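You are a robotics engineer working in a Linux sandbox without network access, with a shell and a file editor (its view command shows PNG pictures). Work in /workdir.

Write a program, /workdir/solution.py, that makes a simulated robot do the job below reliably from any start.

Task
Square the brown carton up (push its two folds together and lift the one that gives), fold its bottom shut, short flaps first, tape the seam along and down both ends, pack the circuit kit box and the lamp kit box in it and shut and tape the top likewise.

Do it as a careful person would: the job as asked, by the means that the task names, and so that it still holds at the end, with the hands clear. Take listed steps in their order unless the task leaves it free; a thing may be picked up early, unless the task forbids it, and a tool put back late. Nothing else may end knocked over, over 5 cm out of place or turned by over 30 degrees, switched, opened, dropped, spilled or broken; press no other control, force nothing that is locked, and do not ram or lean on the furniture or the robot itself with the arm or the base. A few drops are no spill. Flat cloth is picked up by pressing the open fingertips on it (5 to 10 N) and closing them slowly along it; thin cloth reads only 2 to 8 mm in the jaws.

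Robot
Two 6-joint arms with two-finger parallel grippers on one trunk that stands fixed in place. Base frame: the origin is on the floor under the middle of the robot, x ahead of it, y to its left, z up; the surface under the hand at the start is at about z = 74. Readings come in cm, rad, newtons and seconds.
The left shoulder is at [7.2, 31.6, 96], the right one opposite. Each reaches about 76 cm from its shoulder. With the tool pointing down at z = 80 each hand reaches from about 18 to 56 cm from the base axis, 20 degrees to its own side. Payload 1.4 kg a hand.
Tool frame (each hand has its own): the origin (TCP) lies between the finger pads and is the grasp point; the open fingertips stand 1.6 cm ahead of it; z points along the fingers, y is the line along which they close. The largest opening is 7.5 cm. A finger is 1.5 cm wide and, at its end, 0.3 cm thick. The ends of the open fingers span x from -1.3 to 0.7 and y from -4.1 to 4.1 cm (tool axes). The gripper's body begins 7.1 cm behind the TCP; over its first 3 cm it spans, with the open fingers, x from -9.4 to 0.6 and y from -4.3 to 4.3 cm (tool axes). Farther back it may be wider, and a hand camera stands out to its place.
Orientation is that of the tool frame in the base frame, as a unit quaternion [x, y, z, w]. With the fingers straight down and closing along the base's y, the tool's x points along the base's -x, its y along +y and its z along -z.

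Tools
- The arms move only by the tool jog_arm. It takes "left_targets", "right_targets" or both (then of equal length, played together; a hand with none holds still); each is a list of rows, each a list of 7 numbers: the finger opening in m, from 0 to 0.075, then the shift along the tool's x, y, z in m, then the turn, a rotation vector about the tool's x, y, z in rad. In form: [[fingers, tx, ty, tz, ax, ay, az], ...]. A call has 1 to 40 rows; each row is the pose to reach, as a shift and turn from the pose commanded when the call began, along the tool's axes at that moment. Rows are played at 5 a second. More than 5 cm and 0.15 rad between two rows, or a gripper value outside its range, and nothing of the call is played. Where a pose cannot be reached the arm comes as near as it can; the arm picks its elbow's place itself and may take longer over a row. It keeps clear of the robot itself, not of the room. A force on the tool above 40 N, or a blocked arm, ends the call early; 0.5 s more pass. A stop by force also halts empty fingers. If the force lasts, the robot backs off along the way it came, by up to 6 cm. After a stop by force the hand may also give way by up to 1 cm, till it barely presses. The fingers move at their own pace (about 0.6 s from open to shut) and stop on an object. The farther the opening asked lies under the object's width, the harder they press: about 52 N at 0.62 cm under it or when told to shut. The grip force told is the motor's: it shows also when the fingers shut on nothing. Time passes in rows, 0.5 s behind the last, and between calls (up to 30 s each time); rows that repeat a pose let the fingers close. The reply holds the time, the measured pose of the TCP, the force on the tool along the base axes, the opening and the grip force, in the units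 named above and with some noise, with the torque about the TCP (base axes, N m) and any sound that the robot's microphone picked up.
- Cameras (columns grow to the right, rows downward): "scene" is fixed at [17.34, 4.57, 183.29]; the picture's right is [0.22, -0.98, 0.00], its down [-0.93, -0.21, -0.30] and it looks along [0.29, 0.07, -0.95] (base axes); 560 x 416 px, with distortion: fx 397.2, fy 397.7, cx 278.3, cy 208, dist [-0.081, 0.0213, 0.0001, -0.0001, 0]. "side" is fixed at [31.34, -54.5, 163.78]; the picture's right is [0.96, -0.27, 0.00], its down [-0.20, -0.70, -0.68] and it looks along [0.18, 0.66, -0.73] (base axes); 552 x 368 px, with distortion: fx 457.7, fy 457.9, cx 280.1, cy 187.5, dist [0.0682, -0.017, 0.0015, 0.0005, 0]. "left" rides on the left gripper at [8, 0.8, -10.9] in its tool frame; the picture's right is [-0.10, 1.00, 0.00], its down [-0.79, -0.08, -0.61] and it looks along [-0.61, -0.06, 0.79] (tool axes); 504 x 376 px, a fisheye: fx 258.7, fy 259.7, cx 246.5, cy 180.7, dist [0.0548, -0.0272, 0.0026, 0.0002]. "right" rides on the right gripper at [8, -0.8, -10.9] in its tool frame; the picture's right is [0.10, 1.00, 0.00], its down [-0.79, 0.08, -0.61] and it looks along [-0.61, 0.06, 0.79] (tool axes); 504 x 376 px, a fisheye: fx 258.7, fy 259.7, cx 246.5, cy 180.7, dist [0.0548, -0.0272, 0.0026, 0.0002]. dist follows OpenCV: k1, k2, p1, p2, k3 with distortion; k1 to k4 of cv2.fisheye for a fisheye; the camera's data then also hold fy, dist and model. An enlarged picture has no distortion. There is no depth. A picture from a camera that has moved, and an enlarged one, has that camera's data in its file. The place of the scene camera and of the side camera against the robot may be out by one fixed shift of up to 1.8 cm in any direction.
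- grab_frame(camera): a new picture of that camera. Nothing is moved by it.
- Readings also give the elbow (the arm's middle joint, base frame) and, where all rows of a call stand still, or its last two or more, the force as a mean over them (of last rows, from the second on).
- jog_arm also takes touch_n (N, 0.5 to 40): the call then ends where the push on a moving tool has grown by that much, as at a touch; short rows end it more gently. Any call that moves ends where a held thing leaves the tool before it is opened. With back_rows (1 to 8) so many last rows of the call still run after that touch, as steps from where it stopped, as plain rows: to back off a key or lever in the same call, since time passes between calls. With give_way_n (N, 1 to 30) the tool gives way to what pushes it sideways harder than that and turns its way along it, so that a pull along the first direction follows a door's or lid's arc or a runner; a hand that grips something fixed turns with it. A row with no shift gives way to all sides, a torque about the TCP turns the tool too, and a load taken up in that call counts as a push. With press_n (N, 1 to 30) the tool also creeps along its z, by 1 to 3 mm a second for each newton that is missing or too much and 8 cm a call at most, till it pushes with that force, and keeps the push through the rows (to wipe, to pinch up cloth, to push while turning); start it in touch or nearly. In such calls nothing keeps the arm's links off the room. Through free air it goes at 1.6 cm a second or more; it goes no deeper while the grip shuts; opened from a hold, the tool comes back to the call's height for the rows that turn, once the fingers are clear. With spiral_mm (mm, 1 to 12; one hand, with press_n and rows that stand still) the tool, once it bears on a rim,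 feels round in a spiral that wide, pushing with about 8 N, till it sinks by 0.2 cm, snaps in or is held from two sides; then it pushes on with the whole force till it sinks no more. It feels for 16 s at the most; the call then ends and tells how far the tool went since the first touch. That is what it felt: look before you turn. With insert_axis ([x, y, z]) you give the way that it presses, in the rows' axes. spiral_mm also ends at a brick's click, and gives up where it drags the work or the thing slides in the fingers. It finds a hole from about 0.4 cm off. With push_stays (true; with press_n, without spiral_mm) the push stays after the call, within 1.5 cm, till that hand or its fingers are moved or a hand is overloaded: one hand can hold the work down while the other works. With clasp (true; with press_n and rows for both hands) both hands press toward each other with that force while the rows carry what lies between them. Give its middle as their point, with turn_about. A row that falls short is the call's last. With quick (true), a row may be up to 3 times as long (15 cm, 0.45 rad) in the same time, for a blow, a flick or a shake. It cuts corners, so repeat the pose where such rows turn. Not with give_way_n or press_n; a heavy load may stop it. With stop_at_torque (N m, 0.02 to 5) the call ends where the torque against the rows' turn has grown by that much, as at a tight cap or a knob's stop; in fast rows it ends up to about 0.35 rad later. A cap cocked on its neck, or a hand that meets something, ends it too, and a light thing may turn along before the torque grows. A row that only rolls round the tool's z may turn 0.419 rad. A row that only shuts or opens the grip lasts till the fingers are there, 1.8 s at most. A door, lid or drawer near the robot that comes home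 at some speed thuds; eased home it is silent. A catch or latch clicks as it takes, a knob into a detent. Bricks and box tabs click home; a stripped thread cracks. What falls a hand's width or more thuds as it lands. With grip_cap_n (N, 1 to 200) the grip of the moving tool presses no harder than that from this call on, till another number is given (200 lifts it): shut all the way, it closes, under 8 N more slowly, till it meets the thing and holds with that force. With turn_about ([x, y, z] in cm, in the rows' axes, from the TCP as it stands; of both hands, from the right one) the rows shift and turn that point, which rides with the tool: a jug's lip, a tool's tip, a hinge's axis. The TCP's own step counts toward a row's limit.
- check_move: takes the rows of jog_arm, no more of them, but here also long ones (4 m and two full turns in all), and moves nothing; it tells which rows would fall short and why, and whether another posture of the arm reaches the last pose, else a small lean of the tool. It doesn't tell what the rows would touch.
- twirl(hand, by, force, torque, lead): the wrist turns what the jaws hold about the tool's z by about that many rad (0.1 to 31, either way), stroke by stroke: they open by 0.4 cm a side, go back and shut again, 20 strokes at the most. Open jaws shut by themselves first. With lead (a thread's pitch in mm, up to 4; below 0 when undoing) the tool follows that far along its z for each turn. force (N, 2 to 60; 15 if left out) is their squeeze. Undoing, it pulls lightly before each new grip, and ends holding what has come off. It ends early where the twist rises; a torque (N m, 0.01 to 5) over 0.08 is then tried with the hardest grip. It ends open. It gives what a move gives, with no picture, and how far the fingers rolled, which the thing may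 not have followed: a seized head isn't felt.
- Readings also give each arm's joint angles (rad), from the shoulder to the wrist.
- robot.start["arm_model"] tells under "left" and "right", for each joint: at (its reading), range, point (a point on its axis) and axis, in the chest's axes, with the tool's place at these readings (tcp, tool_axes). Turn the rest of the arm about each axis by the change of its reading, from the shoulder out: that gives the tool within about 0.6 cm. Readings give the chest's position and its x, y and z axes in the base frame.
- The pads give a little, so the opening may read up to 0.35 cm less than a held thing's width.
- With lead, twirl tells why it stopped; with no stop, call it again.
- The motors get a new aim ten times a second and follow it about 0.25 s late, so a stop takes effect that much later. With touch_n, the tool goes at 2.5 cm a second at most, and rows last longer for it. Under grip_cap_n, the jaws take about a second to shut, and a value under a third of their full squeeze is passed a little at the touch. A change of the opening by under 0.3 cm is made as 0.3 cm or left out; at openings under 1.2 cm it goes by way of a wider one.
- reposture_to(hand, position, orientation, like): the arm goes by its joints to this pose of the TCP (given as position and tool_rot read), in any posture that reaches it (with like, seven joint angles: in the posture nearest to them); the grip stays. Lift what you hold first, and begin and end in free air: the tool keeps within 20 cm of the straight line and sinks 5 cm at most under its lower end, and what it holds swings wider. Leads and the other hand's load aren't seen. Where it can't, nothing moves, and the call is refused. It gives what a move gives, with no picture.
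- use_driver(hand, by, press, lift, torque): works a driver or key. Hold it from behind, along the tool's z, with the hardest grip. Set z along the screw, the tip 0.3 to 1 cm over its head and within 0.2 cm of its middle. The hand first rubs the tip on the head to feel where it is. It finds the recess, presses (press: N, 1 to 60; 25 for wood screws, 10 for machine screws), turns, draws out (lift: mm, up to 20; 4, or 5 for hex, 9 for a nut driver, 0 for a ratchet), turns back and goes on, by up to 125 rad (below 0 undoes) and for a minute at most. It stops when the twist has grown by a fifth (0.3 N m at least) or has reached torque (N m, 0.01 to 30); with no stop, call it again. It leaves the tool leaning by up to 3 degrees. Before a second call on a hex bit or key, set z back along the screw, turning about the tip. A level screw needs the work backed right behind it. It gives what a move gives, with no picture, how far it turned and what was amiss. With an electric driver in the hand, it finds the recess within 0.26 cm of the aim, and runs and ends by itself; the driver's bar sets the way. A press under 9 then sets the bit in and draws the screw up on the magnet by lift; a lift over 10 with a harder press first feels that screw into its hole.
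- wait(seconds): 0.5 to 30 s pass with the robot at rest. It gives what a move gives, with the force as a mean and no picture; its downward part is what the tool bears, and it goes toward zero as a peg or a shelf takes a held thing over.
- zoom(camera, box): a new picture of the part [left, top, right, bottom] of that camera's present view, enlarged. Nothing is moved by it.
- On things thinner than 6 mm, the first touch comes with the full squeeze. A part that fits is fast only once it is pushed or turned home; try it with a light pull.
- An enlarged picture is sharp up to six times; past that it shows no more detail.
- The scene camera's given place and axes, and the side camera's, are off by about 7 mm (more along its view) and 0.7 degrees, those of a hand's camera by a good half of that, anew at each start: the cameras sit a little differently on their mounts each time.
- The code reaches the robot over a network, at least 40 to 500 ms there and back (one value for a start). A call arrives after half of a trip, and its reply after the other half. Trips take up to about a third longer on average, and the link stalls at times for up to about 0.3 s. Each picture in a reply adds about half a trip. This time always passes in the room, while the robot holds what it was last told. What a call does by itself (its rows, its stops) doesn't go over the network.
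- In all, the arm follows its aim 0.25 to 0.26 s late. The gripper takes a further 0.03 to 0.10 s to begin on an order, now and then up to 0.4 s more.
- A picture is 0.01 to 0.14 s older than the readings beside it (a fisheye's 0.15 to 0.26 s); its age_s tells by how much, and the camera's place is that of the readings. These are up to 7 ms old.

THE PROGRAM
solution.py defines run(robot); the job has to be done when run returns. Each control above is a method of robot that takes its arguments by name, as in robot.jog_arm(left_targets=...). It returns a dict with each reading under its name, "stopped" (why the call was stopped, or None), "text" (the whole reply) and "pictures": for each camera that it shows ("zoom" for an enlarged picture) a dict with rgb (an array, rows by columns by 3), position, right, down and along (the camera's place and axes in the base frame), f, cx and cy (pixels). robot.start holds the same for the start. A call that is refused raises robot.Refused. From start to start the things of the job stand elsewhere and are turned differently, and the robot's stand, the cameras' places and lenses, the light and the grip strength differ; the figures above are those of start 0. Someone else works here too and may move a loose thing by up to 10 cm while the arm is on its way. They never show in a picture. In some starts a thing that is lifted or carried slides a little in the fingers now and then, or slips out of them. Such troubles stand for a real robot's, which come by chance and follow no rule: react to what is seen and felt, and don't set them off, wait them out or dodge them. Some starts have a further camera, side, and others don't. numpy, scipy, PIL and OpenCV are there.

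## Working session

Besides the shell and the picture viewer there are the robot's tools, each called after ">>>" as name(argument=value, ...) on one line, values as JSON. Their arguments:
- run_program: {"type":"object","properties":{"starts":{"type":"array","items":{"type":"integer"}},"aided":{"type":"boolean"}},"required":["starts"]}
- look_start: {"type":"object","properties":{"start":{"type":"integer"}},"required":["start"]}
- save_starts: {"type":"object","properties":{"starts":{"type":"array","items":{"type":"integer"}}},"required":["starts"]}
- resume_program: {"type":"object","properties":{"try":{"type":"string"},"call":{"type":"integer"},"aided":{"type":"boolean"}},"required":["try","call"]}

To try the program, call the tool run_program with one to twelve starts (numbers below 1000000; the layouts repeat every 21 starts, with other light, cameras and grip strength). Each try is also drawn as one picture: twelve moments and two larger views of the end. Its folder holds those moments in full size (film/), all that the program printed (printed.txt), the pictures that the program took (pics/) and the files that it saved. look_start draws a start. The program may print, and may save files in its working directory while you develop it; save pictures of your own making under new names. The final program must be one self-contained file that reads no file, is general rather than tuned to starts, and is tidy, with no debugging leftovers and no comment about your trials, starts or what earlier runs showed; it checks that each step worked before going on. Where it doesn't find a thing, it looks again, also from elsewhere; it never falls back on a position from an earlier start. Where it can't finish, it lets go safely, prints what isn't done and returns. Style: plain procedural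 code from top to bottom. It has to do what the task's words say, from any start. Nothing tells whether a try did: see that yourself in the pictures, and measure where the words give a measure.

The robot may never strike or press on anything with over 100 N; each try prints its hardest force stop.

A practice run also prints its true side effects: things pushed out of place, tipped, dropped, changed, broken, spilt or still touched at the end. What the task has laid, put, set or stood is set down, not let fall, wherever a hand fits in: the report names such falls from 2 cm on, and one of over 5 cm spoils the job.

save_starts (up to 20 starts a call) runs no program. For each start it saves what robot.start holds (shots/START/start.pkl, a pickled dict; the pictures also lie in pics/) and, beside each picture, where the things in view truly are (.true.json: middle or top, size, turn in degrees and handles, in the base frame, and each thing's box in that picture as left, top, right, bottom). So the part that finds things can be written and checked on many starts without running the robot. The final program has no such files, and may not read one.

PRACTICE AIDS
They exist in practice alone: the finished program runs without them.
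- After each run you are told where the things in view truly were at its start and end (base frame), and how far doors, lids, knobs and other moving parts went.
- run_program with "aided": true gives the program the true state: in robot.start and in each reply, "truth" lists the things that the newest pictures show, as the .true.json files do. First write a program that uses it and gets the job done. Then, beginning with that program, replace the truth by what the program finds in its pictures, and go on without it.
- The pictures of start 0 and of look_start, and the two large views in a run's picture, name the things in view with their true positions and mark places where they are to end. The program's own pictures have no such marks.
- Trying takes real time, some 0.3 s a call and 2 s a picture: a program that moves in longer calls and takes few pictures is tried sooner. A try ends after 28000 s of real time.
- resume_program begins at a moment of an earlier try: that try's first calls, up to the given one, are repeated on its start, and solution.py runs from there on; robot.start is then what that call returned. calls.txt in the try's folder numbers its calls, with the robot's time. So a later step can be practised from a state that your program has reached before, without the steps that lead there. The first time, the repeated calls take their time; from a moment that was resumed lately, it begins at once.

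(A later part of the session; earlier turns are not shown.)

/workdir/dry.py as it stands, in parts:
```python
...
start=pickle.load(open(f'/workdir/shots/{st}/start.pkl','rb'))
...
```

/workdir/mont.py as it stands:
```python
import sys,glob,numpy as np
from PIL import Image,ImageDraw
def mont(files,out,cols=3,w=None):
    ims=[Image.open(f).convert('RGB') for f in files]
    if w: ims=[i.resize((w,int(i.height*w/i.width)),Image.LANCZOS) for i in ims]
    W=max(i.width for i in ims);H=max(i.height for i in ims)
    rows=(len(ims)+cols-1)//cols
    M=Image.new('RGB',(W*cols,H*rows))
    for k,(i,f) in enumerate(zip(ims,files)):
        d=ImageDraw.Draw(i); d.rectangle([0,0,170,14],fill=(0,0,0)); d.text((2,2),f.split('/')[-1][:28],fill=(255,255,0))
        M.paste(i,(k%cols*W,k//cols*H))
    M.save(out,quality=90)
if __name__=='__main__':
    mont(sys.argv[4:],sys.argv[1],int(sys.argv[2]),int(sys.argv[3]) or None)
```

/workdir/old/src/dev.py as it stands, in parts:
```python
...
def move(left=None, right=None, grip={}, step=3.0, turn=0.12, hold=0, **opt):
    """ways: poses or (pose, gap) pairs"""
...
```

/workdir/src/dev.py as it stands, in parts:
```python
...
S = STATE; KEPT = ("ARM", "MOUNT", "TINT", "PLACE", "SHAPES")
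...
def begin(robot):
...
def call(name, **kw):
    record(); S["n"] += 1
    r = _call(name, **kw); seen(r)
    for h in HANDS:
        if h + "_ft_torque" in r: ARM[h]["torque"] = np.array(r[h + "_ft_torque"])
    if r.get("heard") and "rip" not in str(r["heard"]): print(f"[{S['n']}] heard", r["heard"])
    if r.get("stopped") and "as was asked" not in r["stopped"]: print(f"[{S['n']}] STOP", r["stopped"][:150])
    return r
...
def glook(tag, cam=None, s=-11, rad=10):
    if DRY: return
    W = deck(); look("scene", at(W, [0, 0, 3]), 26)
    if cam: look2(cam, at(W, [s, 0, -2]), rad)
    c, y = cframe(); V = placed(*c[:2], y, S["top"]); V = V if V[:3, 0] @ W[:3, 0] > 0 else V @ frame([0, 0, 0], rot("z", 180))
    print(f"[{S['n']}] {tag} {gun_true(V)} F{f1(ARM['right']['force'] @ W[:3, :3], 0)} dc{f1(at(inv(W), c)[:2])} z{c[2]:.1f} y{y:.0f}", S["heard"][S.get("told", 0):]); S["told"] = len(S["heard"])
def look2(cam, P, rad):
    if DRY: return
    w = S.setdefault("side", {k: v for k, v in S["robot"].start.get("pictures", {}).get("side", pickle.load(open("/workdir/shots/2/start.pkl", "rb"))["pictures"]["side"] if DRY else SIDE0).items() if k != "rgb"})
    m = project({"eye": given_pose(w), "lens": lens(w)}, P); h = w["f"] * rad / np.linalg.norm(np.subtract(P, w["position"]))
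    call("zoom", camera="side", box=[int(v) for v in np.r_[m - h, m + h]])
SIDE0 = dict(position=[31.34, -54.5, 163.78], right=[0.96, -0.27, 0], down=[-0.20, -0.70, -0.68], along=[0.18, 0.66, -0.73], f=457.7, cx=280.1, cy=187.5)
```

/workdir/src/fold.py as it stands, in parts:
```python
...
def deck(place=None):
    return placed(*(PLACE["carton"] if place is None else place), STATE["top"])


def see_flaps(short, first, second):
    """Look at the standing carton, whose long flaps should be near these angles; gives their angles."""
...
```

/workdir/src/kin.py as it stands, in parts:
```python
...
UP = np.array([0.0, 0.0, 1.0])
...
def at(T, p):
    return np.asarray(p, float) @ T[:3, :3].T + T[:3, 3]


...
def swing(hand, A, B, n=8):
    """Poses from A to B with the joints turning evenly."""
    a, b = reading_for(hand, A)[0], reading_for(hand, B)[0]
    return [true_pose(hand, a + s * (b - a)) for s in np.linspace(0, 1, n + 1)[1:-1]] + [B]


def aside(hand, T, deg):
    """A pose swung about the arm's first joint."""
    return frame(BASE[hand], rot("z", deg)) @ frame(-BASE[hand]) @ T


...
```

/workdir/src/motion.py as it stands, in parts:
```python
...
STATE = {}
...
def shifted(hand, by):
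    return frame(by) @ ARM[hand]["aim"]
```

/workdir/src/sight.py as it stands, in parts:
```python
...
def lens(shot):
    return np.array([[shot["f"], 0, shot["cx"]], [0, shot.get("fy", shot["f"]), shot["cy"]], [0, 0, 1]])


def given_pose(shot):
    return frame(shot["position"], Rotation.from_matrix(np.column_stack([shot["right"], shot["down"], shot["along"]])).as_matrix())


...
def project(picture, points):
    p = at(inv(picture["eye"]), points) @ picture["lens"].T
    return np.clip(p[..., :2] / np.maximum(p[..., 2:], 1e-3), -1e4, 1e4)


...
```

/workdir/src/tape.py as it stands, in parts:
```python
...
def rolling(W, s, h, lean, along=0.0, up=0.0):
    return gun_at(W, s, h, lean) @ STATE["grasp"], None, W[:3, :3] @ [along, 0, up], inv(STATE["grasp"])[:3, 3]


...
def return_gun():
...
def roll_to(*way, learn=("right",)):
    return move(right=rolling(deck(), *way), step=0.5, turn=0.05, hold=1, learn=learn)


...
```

```bash
cd /workdir && cat mk.sh last.sh all.sh dry.py s1.py; for f in e47.py e48.py e49.py old/b/e42.py; do echo "--- $f"; cat $f; done
```

```text
#!/bin/bash
python3 - "$@" <<'P'
import sys,pickle,base64,os
a=sys.argv[1:]; res=None
if len(a)>1:
    with open(a[1]+'/states.pkl','rb') as f:
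        while True:
            try: st=pickle.load(f)
            except EOFError: break
            if st['n']==int(a[2]): res=base64.b64encode(pickle.dumps(st)).decode()
    assert res
src=''.join(open('src/'+f).read() for f in open('src/ORDER').read().split())+open(a[0]).read()
src+=f'\nRESUME={res!r}\n_run=run\ndef run(robot):\n    try: _run(robot)\n    finally: record()\n'
compile(src,'solution.py','exec'); open('solution.py','w').write(src)
P
st=${2##*start}; [ -z "$NODRY" ] && timeout 300 python3 dry.py ${st:-${ST:-2}} 2>&1 | tail -${DN:-25}
#!/bin/bash
d=$(ls -d runs/* | tail -1); echo $d; cat $d/log.txt $d/printed.txt 2>/dev/null; tail -1 $d/calls.txt
python3 mont.py v/a.jpg ${1:-3} ${2:-480} $(ls $d/pics/*.png | tail -${3:-6})
#!/bin/bash
export OMP_NUM_THREADS=1
for s in ${@:-$(seq 0 20)}; do echo "== $s"; python3 dry.py $s 2>&1 | tail -${DN:-12} | cut -c1-150; done
import runpy,numpy as np,pickle,json,glob,os,sys,builtins
os.makedirs('/tmp/dry',exist_ok=True); os.chdir('/tmp/dry'); open('log.txt','w').close(); open('states.pkl','w').close()
os.environ["DRY"]=sys.argv[1]; g={}; exec(open('/workdir/solution.py').read(),g)
st=sys.argv[1]
start=pickle.load(open(f'/workdir/shots/{st}/start.pkl','rb'))
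start['truth']=[t for f in glob.glob(f'/workdir/shots/{st}/pics/*.true.json') for t in json.load(open(f))['things']]
class Fake:
    class Refused(Exception): pass
    def __getattr__(s,n):
        def f(**k):
            out={}
            for h,a in g['ARM'].items():
                T=a['sent']; grip=k[h+'_targets'][-1][0]*100 if h+'_targets' in k else a['grip']
                if h+'_targets' in k:
                    rows=np.array([[0]*7]+k[h+'_targets']); Ds=[g['twist'](np.r_[r[1:4]*100,r[4:]]) for r in rows]; T=T@Ds[-1]
                    for A,B in zip(Ds,Ds[1:]):
                        d,an=g['apart'](A,B)
                        if d>5 or an>.15: builtins.print('!! row too long',g['S']['n'],h,round(d,1),round(an,2))
                out.update({h+'_position':T[:3,3],h+'_tool_rot':g['Rotation'].from_matrix(T[:3,:3]).as_quat(),h+'_finger_gap':grip if grip>.1 or not g['S'].get('width') else g['S']['width']})
            return {**out,**{k:v for k,v in start.items() if 'joint' in k or 'force' in k},'stopped':None,'text':'','pictures':{**start['pictures'],'zoom':start['pictures']['scene']}}
        return f
r=Fake(); r.start=start
g['print']=lambda *a: builtins.print(*a) if str(a[0]).startswith('!!') or 'margin' in map(str,a) else None
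g['run'](r); builtins.print('dry ok, calls to',g['S']['n'])
import os
_src=''.join(open('/workdir/src/'+f).read() for f in open('/workdir/src/ORDER').read().split()); os.chdir('/tmp'); exec(_src)
import builtins; print=builtins.print
def states(d):
    out={}
    with open('/workdir/'+d+'/states.pkl','rb') as f:
        while True:
            try: st=pickle.load(f); out[st['n']]=st
            except EOFError: return out
def rechroma(pics):
    for p in pics:
        logs=np.log(cv2.GaussianBlur(p["rgb"].astype(np.float32), (0, 0), 1.0) + 4); p['chroma']=logs[..., ::2] - logs[..., 1:2]
def overlay(pics,parts,out='/workdir/v/a.jpg',cols=4,w=400):
    ims=[]
    for p in pics:
        im=np.clip(p['rgb'][...,::-1]*1.3,0,255).astype(np.uint8).copy()
        for c,f in parts:
            i,n,o,_=outline(p,c,f,10); xy=project(p,dots(f))[i]
            for a,b,d in zip(xy,n,o): cv2.line(im,tuple(a.astype(int)),tuple((a+b*d*4).astype(int)),(255,0,0),2); cv2.circle(im,tuple(a.astype(int)),2,(255,255,255),-1)
        ims.append(cv2.resize(im,(w,w*3//4),interpolation=cv2.INTER_AREA))
    ims+= [ims[0]*0]*(-len(ims)%cols)
    cv2.imwrite(out,np.vstack([np.hstack(ims[i:i+cols]) for i in range(0,len(ims),cols)]))
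def true_places(truth):
    c=truth['brown carton']; y=np.radians(c['yaw']); g=truth['red tape gun']
    return np.array([[c['centre'][0]+7.5*np.cos(y),c['centre'][1]+7.5*np.sin(y),c['yaw']]]+[(*truth[n]['centre'][:2],truth[n]['yaw']) for n in ('circuit kit box','lamp kit box')]+[[*at(placed(*g['centre'][:2],g['yaw']),[14.15,-5.2,0])[:2],g['yaw']]])
import json,glob
def restore(d,n):
    st=dict(states(d)[n])
    for k in KEPT: globals()[k].update(st.pop(k))
    S.update(st)
def pic(path):
    path='/workdir/'+path; shot=json.load(open(path[:-4]+'.json')); shot['rgb']=cv2.imread(path)[...,::-1].copy(); cam=path[:-4].split('_')[-1]
    global call; old=call; call=lambda name,**k:{'pictures':{cam:shot}}
    try: return _look('scene' if cam=='zoom' else cam)
    finally: call=old
--- e47.py
def run(robot):
    begin(robot); calibrate()
    place=squaring_place(); make_room(place)
    if np.abs(place-PLACE["carton"]).max()>.01: drag(place); park(*HANDS)
    C=find("carton"); parts()
    open_up(C,.9)
--- e48.py
def run(robot):
    begin(robot); C=find("carton")
    open_up(C,.9)
    PLACE["carton"]=place_of(C@LYING); SHAPES["carton"]=tube(90)
    park("right")
    if not DRY: tube_angle(); parts()
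    stand_up((43,-2,-95)); see_flaps(0,0,0)
    fold_short(135); pinch_corner(deck())
    swing_round((45.5,-10,-177)); see_flaps(70,27,0)
    fold_long(); see_flaps(70,46,46)
--- e49.py
def run(robot):
    begin(robot)
    tape(); return_gun(); see_flaps(90,90,90); look2("side",deck()[:3,3],16)
--- old/b/e42.py
def clasp(W, s, z, out=0.0, force=0.0):
    return {hand: (W @ tip([s, k * (7.7 + out), z - W[2, 3]], tool(-125 * k, 30, 62 * k)), 0.0, -k * force * W[:3, 1]) for hand, k in zip(HANDS, (-1, 1))}
def both(ways):
    return {hand: [way[hand] for way in ways] for hand in HANDS}
def tell(tag,W):
    T=S['truth']; a,b=T['brown carton'],T['brown carton back wall']; L,R=ARM['left'],ARM['right']
    print(S['n'],tag,'tips',[f1(at(inv(W)@x['pose'],[-.3,0,1.6])+[0,0,W[2,3]]) for x in (L,R)],'walls',a['centre'],b['centre'],'ax',b['axis'],'z',a['foot_top_z'],'F',f1(L['force'],0),f1(R['force'],0))
def run(robot):
    begin(robot); snap('scene'); W=work(91.9,189); F=12; print(W[:3,3]); parts()
    a=clasp(W,-3,83.4,3); move(**{h:[(T,0) for T in swing(h,ARM[h]['aim'],frame(8*UP)@a[h][0],6)]+[a[h]] for h in HANDS},fresh=True)
    print('margin',[(a[h][0][:3,:3].T@W[:3,1],clear(h,a[h][0],0),(balls(h,a[h][0],0)[:,2]-balls(h,a[h][0],0)[:,3])[-7]) for h in HANDS])
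    move(**both([clasp(W,-3,83.4,1)]),hold=1,fresh=True); settle(*HANDS,rounds=1,within=.3)
    move(**both([clasp(W,-3,83.4,0),clasp(W,-3,83.4,0,F)]),step=.6,hold=2); tell('clasped',W)
    for i,(s,z) in enumerate(((-2,86),(-2,89),(-3,92.5),(-6,92.5),(-6,92.5),(-2,89.5),(2,87),(5,84.5),(6,82.8))):
        move(**both([clasp(W,s,z,0,F)]),step=.6,hold=1); 
        if i%2==0 or i==3: snap('side',at(W,[0,0,-6]),26)
        tell('up',W)
    move(**both([clasp(W,6,82.4,0,F),clasp(W,6,82.4,0,0),clasp(W,6,82.4,3)]),step=.6); snap('scene',at(W,[0,0,-6]),26); tell('end',W); parts()
```

```bash
cd /workdir && cat runs/077_start2/log.txt | tail -45; sed -n '185,225p' runs/077_start2/calls.txt | cut -c1-120; cat runs/077_start2/printed.txt | tail -20; ls runs/077_start2
```

```text
!! [152] right margin 2.2 clear 20.0 [ 8. 59. 28. 80. 66. 85.]
[154] ready roller true -13.0,0.4,-3.9 l17 read -13.6,0.1,-4.1 l17 F12,-1,-5 dc-0.1,0.1 z86.6 y-171 
[154]  L 39.0,-8.9,91.9 e-0.3,0.3,-1.5/2 F-0,0,24 g4.8 
!! [154] right margin 3.3 clear 20.5 [ 8. 57. 32. 79. 66. 85.]
[156] press 6 roller true -12.6,0.3,-4.7 l17 read -12.3,-0.0,-4.8 l16 F-18,2,-2 dc-0.1,0.2 z86.6 y-171 
[158] press 8 roller true -12.7,0.3,-4.7 l18 read -12.1,-0.1,-4.8 l16 F-18,2,-4 dc-0.1,0.2 z86.6 y-171 
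[160] press 10 roller true -12.4,0.4,-4.2 l17 read -11.9,-0.1,-4.4 l16 F3,-3,-8 dc-0.1,0.2 z86.6 y-171 rip
[162] up roller true -12.6,0.5,-3.4 l18 read -11.9,-0.2,-3.5 l16 F-13,1,-5 dc-0.1,0.1 z86.6 y-171 rip
[164] up roller true -12.6,0.4,-1.8 l21 read -11.9,-0.1,-1.9 l19 F-14,2,-4 dc-0.1,0.1 z86.6 y-171 rip
[166] up roller true -12.5,0.4,-0.5 l24 read -11.8,-0.2,-0.7 l22 F-17,3,-2 dc-0.1,0.1 z86.6 y-171 
  track -0.1,0.0,0.1
[169] high roller true -11.8,-0.2,2.7 l24 read -11.6,-0.4,2.5 l23 F-7,1,-2 dc-0.1,0.1 z86.6 y-171 rip
  track 0.1,0.0,0.2
[172] over roller true -10.0,0.2,2.9 l28 read -9.9,-0.0,2.7 l28 F-10,3,-2 dc-0.1,0.1 z86.6 y-171 
[174] land roller true -9.6,0.4,1.2 l29 read -9.3,0.5,0.6 l28 F-5,2,5 dc-0.0,0.0 z86.6 y-171 
[177] press roller true -9.4,0.3,1.2 l32 read -9.0,0.5,0.7 l30 F-6,0,4 dc-0.0,0.0 z86.6 y-171 
  track -0.0,0.0,0.2
[182] top roller true -3.0,-0.1,1.2 l37 read -2.8,0.0,0.7 l36 F0,-1,1 dc-0.0,0.0 z86.6 y-171 rip, rip, rip
  track 0.0,-0.0,0.1
[185] top roller true 1.7,-0.0,1.3 l44 read 2.1,0.0,0.7 l42 F-4,1,4 dc-0.0,0.0 z86.6 y-171 rip, rip, rip
  track -0.0,-0.0,-0.1
[188] top roller true 6.5,-0.2,1.2 l47 read 6.9,0.1,0.7 l45 F-4,0,4 dc-0.0,0.0 z86.6 y-171 rip, rip
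  track 0.0,-0.0,-0.0
[192] held roller true 6.6,-0.6,1.2 l46 read 6.9,0.1,0.7 l45 F-2,2,4 dc-0.0,0.7 z86.6 y-171 
[192]  L 46.2,-7.6,91.7 e-0.4,0.2,-1.2/1 F-2,1,20 g0.0 
[194] edge roller true 9.7,-0.6,1.3 l50 read 10.2,0.1,0.7 l48 F-2,1,3 dc-0.0,0.7 z86.6 y-171 rip, rip
  track 0.1,-0.7,-0.3
[197] corner roller true 13.4,-1.1,1.2 l53 read 13.5,-0.9,0.9 l52 F-1,0,-3 dc-0.1,0.1 z86.6 y-171 
[199] corner roller true 13.3,-0.3,-0.9 l55 read 13.3,-0.1,-1.2 l54 F-1,-1,-2 dc-0.1,0.1 z86.6 y-171 
[201] wall roller true 8.7,0.4,2.7 l67 read 8.5,1.1,2.5 l67 F0,1,-3 dc-0.1,0.1 z86.6 y-171 rip
[203] down roller true 6.5,-0.6,1.1 l66 read 6.7,-0.4,0.5 l65 F-1,2,4 dc-0.1,0.1 z86.6 y-171 rip
[205] down roller true 5.8,-1.1,1.2 l70 read 6.2,-0.6,0.0 l67 F2,1,6 dc-0.1,0.1 z86.6 y-171 
[207] tilt roller true 4.6,-0.9,1.2 l64 read 5.3,-1.5,-0.3 l61 F5,3,6 dc-0.1,-0.0 z86.6 y-171 rip
[209] tilt roller true 3.3,-0.4,1.1 l55 read 3.8,-0.9,0.1 l52 F2,-1,5 dc-0.1,0.1 z86.6 y-171 rip
[211] tilt roller true 1.9,0.1,1.2 l49 read 2.5,-0.2,0.2 l46 F2,-1,5 dc-0.1,0.2 z86.6 y-171 
[213] heard snap
flaps 43.7,-9.0,-171.8,90.0,90.0 0.08,0.07,0.55,10.00,10.00 1.0
[222]  c 43.8,-9.1,86.6 y-171 t90 wall 89 89 b(lrfb) 90 90 90 90 t(lrfb) - -0 2 1
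185 306.0 s zoom
186 306.3 s zoom
187 309.9 s jog_arm
188 310.0 s zoom
189 310.3 s zoom
190 312.6 s jog_arm
191 315.1 s jog_arm
192 315.3 s zoom
193 318.2 s jog_arm
194 318.4 s zoom
195 321.6 s jog_arm
196 321.7 s zoom
197 322.0 s zoom
198 324.6 s jog_arm
199 324.7 s zoom
200 326.9 s jog_arm
201 327.1 s zoom
202 331.1 s jog_arm
203 331.2 s zoom
204 333.4 s jog_arm
205 333.5 s zoom
206 335.7 s jog_arm
207 335.9 s zoom
208 338.8 s jog_arm
209 339.0 s zoom
210 341.4 s jog_arm
211 341.5 s zoom
212 347.1 s jog_arm
213 349.0 s jog_arm
214 351.4 s jog_arm
215 358.0 s jog_arm
216 359.0 s jog_arm
217 360.1 s jog_arm
218 362.2 s jog_arm
219 363.1 s jog_arm
220 365.1 s jog_arm
221 367.6 s jog_arm
222 367.8 s zoom
223 368.1 s zoom
calls.txt
film
film.png
log.txt
pics
printed.txt
solution.py
states.pkl
```

View /workdir/v/a.jpg

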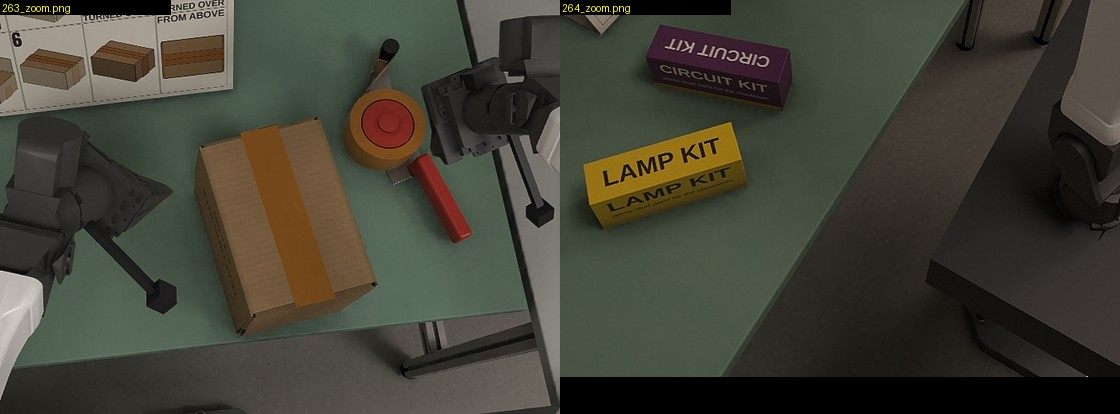

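```bash
cd /workdir && ls old old/b | head -80; for r in 055 057 050; do echo "== $r"; cat runs/${r}_start2/log.txt | tail -22 | cut -c1-170; done
```

```text
old:
b
e1.py
e10.py
e11.py
e12.py
e13.py
e14.py
e15.py
e16.py
e17.py
e18.py
e19.py
e2.py
e20.py
e21.py
e22.py
e23.py
e24.py
e25.py
e3.py
e4.py
e5.py
e6.py
e7.py
e8.py
e9.py
fkcheck.py
src
src2
t1.py

old/b:
dev_old.py
e26.py
e27.py
e28.py
e29.py
e30.py
e31.py
e32.py
e33.py
e34.py
e35.py
e36.py
e37.py
e38.py
e39.py
e40.py
e41.py
e42.py
sight_sift.py
steps_tape.py
== 055
[173] heard rip
[173] press roller true 12.3,-0.3,-1.3 l55 read 11.5,0.7,-0.4 l56 F-9,2,-5 c43.8,-9.8,86.6 y-169
[174] press roller true 11.9,-0.4,-0.9 l57 read 11.1,1.0,-0.1 l58 F-11,1,-5 c44.1,-9.8,86.6 y-169
[175] down roller true 12.0,-0.3,-1.5 l57 read 11.2,0.9,-0.7 l58 F-8,1,-1 c44.1,-9.8,86.6 y-169
[176] heard rip
[176] down roller true 12.0,-0.4,-2.3 l58 read 11.2,0.7,-1.6 l58 F-9,-2,-0 c44.1,-9.8,86.6 y-168
[177] down roller true 12.0,-0.6,-3.7 l57 read 11.2,0.7,-2.9 l58 F-10,2,-7 c44.1,-9.8,86.6 y-168
[178] heard rip
[178] down roller true 12.0,-0.7,-4.3 l58 read 11.3,0.7,-3.6 l58 F-9,-0,0 c44.1,-9.8,86.6 y-168
[179] down roller true 12.1,-0.7,-5.2 l57 read 11.3,0.6,-4.4 l58 F-7,0,-0 c44.1,-9.8,86.6 y-168
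[180] down roller true 12.1,-0.7,-5.2 l57 read 11.2,0.6,-4.3 l58 F-7,1,0 c44.1,-9.8,86.6 y-168
[182] off roller true 12.0,-0.2,-4.7 l60 read 11.5,0.9,-3.9 l60 F0,6,-4 c44.6,-9.8,86.6 y-168
[183] back roller true 12.6,0.0,-4.7 l54 read 10.8,0.9,-2.7 l59 F-5,-4,-4 c47.4,-9.1,86.6 y-169
[184] heard rip
[184] tilt roller true 12.5,-0.2,-3.9 l50 read 10.6,0.4,-1.9 l55 F-12,2,-6 c47.4,-9.1,86.6 y-169
[185] tilt roller true 12.5,-0.6,-3.5 l46 read 10.5,0.4,-1.7 l51 F-8,-2,-7 c47.4,-9.1,86.6 y-169
!! [185] right margin 3.9 clear 9.9 [ -5. -23. 132.  84.  77.  29.]
[186] heard snap
!! [186] right margin 2.4 clear 17.8 [-26. -21. 125.  85.  77.  32.]
[188] off roller true 10.0,16.1,6.8 l53 read 9.6,14.9,8.0 l54 F1,-2,-2 c47.4,-9.1,86.6 y-169
== 057
!! [152] right margin 1.7 clear 21.7 [ 6. 49. 45. 86. 72. 71.]
[153] low roller true -13.5,0.5,-3.5 l18 read -14.5,0.6,-2.1 l18 F-11,2,-7 c38.8,-9.8,86.6 y-169
!! [153] right margin 2.2 clear 21.9 [ 6. 49. 46. 85. 72. 71.]
[154] wall roller true -12.7,0.4,-4.0 l18 read -13.1,0.5,-2.6 l17 F15,-1,-3 c38.7,-9.8,86.7 y-169
!! [154] right margin 4.2 clear 22.5 [ 6. 46. 52. 83. 72. 70.]
[155] heard rip
[155] press roller true -12.6,0.5,-4.2 l17 read -13.0,0.4,-2.7 l15 F12,-2,-2 c38.1,-9.9,86.6 y-169
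!! [155] right margin 3.9 clear 22.6 [ 6. 44. 52. 84. 72. 70.]
[156] heard rip
[156] up roller true -12.7,0.5,-2.7 l18 read -13.0,0.5,-1.3 l15 F-4,3,-6 c38.1,-9.9,86.6 y-169
!! [156] right margin 4.5 clear 22.9 [ 6. 44. 52. 83. 72. 70.]
[157] up roller true -12.6,0.3,-2.2 l19 read -12.9,0.5,-0.8 l17 F14,-2,-3 c37.9,-9.9,86.8 y-169
!! [157] right margin 6.6 clear 23.5 [ 6. 41. 56. 81. 73. 70.]
[158] up roller true -12.3,0.4,-1.3 l20 read -12.7,0.6,0.1 l18 F14,-0,-3 c37.3,-9.9,87.1 y-169
[159] heard rip
[159] up roller true -12.4,0.4,-0.5 l22 read -12.6,0.5,0.9 l19 F14,-1,-2 c37.2,-9.9,87.1 y-169
[160] over roller true -12.2,0.8,1.9 l30 read -12.8,1.3,3.1 l29 F8,-1,-2 c37.6,-9.9,86.6 y-168
[161] over roller true -12.2,1.6,0.5 l30 read -12.5,1.9,1.6 l29 F8,-2,-1 c37.6,-9.9,86.6 y-168
[162] press roller true -11.9,1.7,0.6 l35 read -11.8,2.0,1.5 l33 F9,-1,0 c37.6,-9.9,86.6 y-168
     c 37.6,-9.9,86.6 y-168 t90 wall 88 88 bottom(lrfb) 90 90 90 90 top(lrfb) - 0 1 1
[167] top roller true -11.9,1.5,0.6 l43 read -11.8,2.1,1.5 l41 F4,1,-2 c28.1,-10.5,86.6 y-171
peek margin 13.424475800054976
== 050
[164] wall roller true 12.2,-0.4,-0.8 l55 read 11.8,0.8,-0.2 l54 F-3,-1,-2 c43.7,-9.9,86.6 y-168
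     blade 11.8,-0.4,1.9 corner 0.4,1.3,0.4
[166] down roller true 12.4,-0.1,-3.9 l54 read 11.9,1.0,-3.1 l54 F-1,-2,-0 c44.0,-10.1,86.6 y-168
     blade 12.1,-0.2,-1.2 corner -1.1,4.0,0.2
[167] tilt roller true 12.6,-0.3,-4.1 l47 read 12.1,0.6,-3.2 l47 F-5,-0,-7 c44.0,-10.1,86.6 y-168
     blade 11.8,-0.3,-1.5 corner -1.8,4.0,0.3
[168] heard snap
[168] tilt roller true 12.8,-0.4,-4.0 l42 read 12.0,0.6,-3.0 l41 F-7,0,-7 c44.1,-9.9,86.6 y-168
     blade 11.7,-0.4,-1.5 corner -2.0,3.8,0.4
[169] tilt roller true 13.0,-0.4,-4.1 l35 read 12.1,0.5,-2.9 l36 F-7,-0,-6 c44.1,-9.9,86.6 y-168
     blade 11.7,-0.4,-1.7 corner -2.3,3.9,0.4
[170] tilt roller true 13.1,-0.5,-4.2 l30 read 12.2,0.5,-2.9 l30 F-7,0,-7 c44.1,-9.9,86.6 y-168
     blade 11.6,-0.5,-1.9 corner -2.6,3.7,0.5
[171] tilt roller true 13.4,-0.7,-4.1 l24 read 12.3,0.4,-2.9 l24 F-8,0,-7 c44.1,-9.9,86.6 y-168
     blade 11.6,-0.7,-2.0 corner -2.9,3.7,0.7
[172] pull roller true 14.1,-0.6,-5.8 l25 read 13.1,0.5,-4.5 l24 F-2,-2,5 c44.1,-9.9,86.6 y-168
     blade 12.3,-0.6,-3.7 corner -4.1,5.1,0.6
!! [172] right margin 5.2 clear 14.5 [-14. -42. 137.  83.  67.  39.]
[174] away roller true 16.1,0.2,-1.2 l47 read 15.5,1.3,-0.2 l46 F1,1,-2 c44.2,-9.9,86.6 y-168
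     blade 15.3,0.2,1.5 corner 2.8,4.2,-0.2
```

```bash
cd /workdir && python3 - <<'P'
import re
s=open('mk.sh').read()
s=s.replace("src+=f'\\nRESUME={res!r}","st=a[1].split('start')[-1] if len(a)>1 else None\nside=pickle.load(open(f'shots/{st}/start.pkl','rb'))['pictures'].get('side') if st and os.path.exists(f'shots/{st}') else None\nsrc+=f'\\nSIDE0={side and {k:np.array(v).tolist() for k,v in side.items() if k!=\"rgb\"}!r}'\nsrc+=f'\\nRESUME={res!r}")
s=s.replace("import sys,pickle,base64,os","import sys,pickle,base64,os,numpy as np")
open('mk.sh','w').write(s)
s=open('src/dev.py').read()
a=s.index("def look2"); 
s=s[:a]+'''def look2(cam, P, rad):
    if DRY: return
    w = SIDE0 or S["robot"].start.get("pictures", {}).get("side")
    if not w: return
    m = project({"eye": given_pose(w), "lens": lens(w)}, P); h = w["f"] * rad / np.linalg.norm(np.subtract(P, w["position"]))
    try: call("zoom", camera="side", box=[int(v) for v in np.clip(np.r_[m - h, m + h], 0, [552, 368] * 2)])
    except S["robot"].Refused: pass
'''
open('src/dev.py','w').write(s)
P
cat > e50.py <<'P'
def run(robot):
    begin(robot)
    roll_to(12.9, -2.6, 55)
    glook("low")
    heard = len(STATE["heard"])
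    for push in (4, 7, 10, 12):
        roll_to(12.4, -2.6, 55, -push, -1)
        glook(f"wall {push}")
        if "rip" in STATE["heard"][heard:]:
            break
    look2("side",at(deck(),[11,0,-3]),12)
    for h in (-3.8, -5):
        roll_to(12.4, h, 55, -push, -2)
        glook("down")
    heard = len(STATE["heard"])
    for lean in (47, 41, 35):
        roll_to(12.4, -5, lean, -8)
        glook("tilt")
        if "snap" in STATE["heard"][heard:]:
            break
    W = deck(); R=W[:3,:3]
    above = rolling(W, 12, 5, 46)[0]
    move(right=[rolling(W, 14, -4, 42), rolling(W, 13.5, 2, 46), above], step=1, fresh=True)
    move(right=swing("right", above, aside("right", above, -25), 3))
    move(left=[shifted("left", 4 * UP), shifted("left", R @ [0, -14, 8])], fresh=True)
    return_gun(); see_flaps(90,90,90); look2("side",deck()[:3,3],16)
P
./mk.sh e50.py runs/077_start2 199
```

```text
dry ok, calls to 218
```

>>> resume_program(try="077_start2", call=199, aided=true)

```text
start 2: the program ran to its end; ended at 363 s after 27 calls; force stops 0; side effects: none; picture: runs/078_start2/film.png
truly, at the start (base frame, cm): brown carton middle [48.0, 4.7, 74.2], turned -104.0 degrees; circuit kit box middle [49.1, 32.3, 77.2], turned 18.0 degrees; brown carton inside top [43.6, 5.8, 81.8], turned -104.0 degrees; lamp kit box middle [45.8, 46.6, 77.2], turned -130.0 degrees; red tape gun middle [54.0, -29.7, 76.9], turned 16.0 degrees; brown carton right bottom flap middle [35.2, -11.1, 74.4], turned to -0.0 degrees (shut 90.0, open 0.0); brown carton right wall middle [43.4, -13.2, 74.4], turned to 2.0 degrees (shut 90.0, open 0.0); brown carton back bottom flap middle [35.7, -7.6, 75.1], turned to 0.0 degrees (shut 90.0, open 0.0);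 brown carton back wall middle [44.3, -9.8, 75.1], turned to 178.0 degrees (shut 90.0, open 0.0); brown carton back top flap middle [52.9, -12.0, 75.1], turned to 0.0 degrees (shut 90.0, open 0.0); scrap tray middle [56.5, -63.0, 75.5], turned -90.0 degrees
truly, at the end (base frame, cm): brown carton middle [41.5, -1.2, 86.6], turned -171.0 degrees; circuit kit box middle [49.1, 32.3, 77.2], turned 18.0 degrees; brown carton inside top [42.7, -8.8, 91.1], turned -171.0 degrees; lamp kit box middle [45.8, 46.6, 77.2], turned -130.0 degrees; red tape gun middle [54.1, -29.6, 76.9], turned 16.0 degrees; brown carton front bottom flap middle [42.1, -5.0, 91.7], turned to 90.3 degrees (shut 90.0, open 0.0); brown carton back wall middle [43.8, -16.4, 86.6], turned to 90.6 degrees (shut 90.0, open 0.0); brown carton left bottom flap middle [49.9, -7.6, 91.3], turned to 90.0 degrees (shut 90.0, open 0.0); brown carton back top flap middle [43.8, -16.4, 77.8], turned to 0.6 degrees (shut 90.0, open 0.0); brown carton right bottom flap middle [35.4, -10.0, 91.3], turned to 90.0 degrees (shut 90.0, open 0.0); brown carton back bottom flap middle [43.2, -12.6, 91.7], turned to 90.0 degrees (shut 90.0, open 0.0); brown carton left wall middle [53.7, -7.0, 86.6], turned to 89.4 degrees (shut 90.0, open 0.0); brown carton front top flap middle [41.5, -1.3, 77.8], turned to 1.4 degrees (shut 90.0, open 0.0); brown carton right wall middle [31.6, -10.6, 86.6], turned to 89.4 degrees (shut 90.0, open 0.0); brown carton left top flap middle [53.7, -7.0, 78.2], turned to 0.0 degrees (shut 90.0, open 0.0); brown carton right top flap middle [31.6, -10.6, 78.2], turned to -0.0 degrees (shut 90.0, open 0.0)
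truly, parts that move: brown carton right bottom flap turns from 90 (shut) to 0 (open) degrees: -0 at the start, -0 to 90 on the way, 90 at the end; brown carton right wall turns from 90 (shut) to 0 (open) degrees: 2 at the start, 2 to 89.4 on the way, 89.4 at the end; brown carton back bottom flap turns from 90 (shut) to 0 (open) degrees: 0 at the start, 0 to 90.3 on the way, 90 at the end; brown carton back wall turns from 90 (shut) to 0 (open) degrees: 178 at the start, 90.6 to 178 on the way, 90.6 at the end; brown carton back top flap turns from 90 (shut) to 0 (open) degrees: 0 at the start, 0 to 5.6 on the way, 0.6 at the end; brown carton front bottom flap turns from 90 (shut) to 0 (open) degrees: 90 at the start, 90 to 90.3 on the way, 90.3 at the end; brown carton left bottom flap turns from 90 (shut) to 0 (open) degrees: 89.7 at the start, 89.7 to 90 on the way, 90 at the end; brown carton right top flap turns from 90 (shut) to 0 (open) degrees: -0 at the start, -0 to -0 on the way, -0 at the end
```

```bash
cd /workdir && ./last.sh 2 560 2
```

```text
runs/078_start2
[201] low roller true 13.0,-0.3,-2.2 l56 read 13.0,-0.1,-2.6 l55 F1,1,-2 dc-0.1,0.1 z86.6 y-171 
[203] wall 4 roller true 12.5,-0.3,-2.4 l56 read 12.4,-0.1,-2.6 l55 F3,-0,-3 dc-0.1,0.1 z86.6 y-171 
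[205] wall 7 roller true 12.4,-0.6,-2.3 l55 read 12.2,-0.1,-2.5 l55 F4,-1,-9 dc-0.1,0.1 z86.6 y-171 rip
[208] down roller true 12.5,-0.3,-3.5 l55 read 12.2,0.0,-3.8 l55 F5,2,0 dc-0.2,0.1 z86.6 y-171 
[210] down roller true 12.6,-0.6,-5.0 l55 read 12.2,0.1,-5.1 l55 F2,4,-1 dc-0.2,0.1 z86.6 y-171 rip
[212] tilt roller true 12.6,-0.6,-4.8 l47 read 12.1,-0.2,-4.8 l48 F10,-3,-8 dc-0.2,0.1 z86.6 y-171 
[213] heard snap
[214] tilt roller true 12.5,-0.8,-4.7 l41 read 11.9,-0.1,-4.7 l42 F9,-4,-9 dc-0.3,0.2 z86.6 y-171 snap
flaps 43.9,-9.2,-171.3,90.0,90.0 0.08,0.07,0.55,10.00,10.00 0.98
[225]  c 44.0,-9.2,86.6 y-171 t90 wall 89 89 b(lrfb) 90 90 90 90 t(lrfb) 0 -0 1 1
226 363.0 s zoom
```

View /workdir/v/a.jpg

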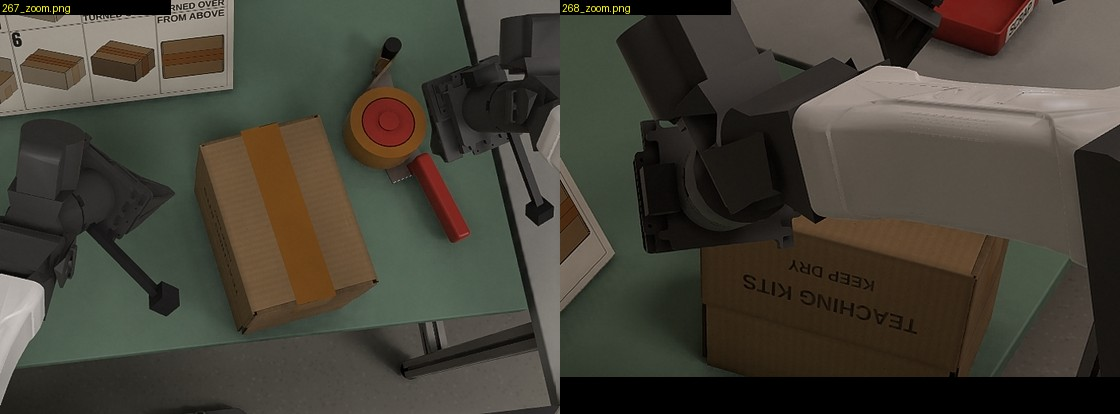

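```bash
cd /workdir && python3 - <<'P'
import cv2,numpy as np
a=cv2.imread('runs/078_start2/pics/267_zoom.png'); b=cv2.imread('runs/077_start2/pics/263_zoom.png')
f=lambda im:cv2.resize(np.clip(im[260:350,220:390]*2.2,0,255).astype(np.uint8),None,fx=3.3,fy=3.3,interpolation=cv2.INTER_CUBIC)
cv2.imwrite('v/a.jpg',np.hstack([f(b),f(a)]))
P
ls runs/078_start2/film | tail -4
```

```text
08_336s.png
09_354s.png
10_354s.png
11_363s.png
```

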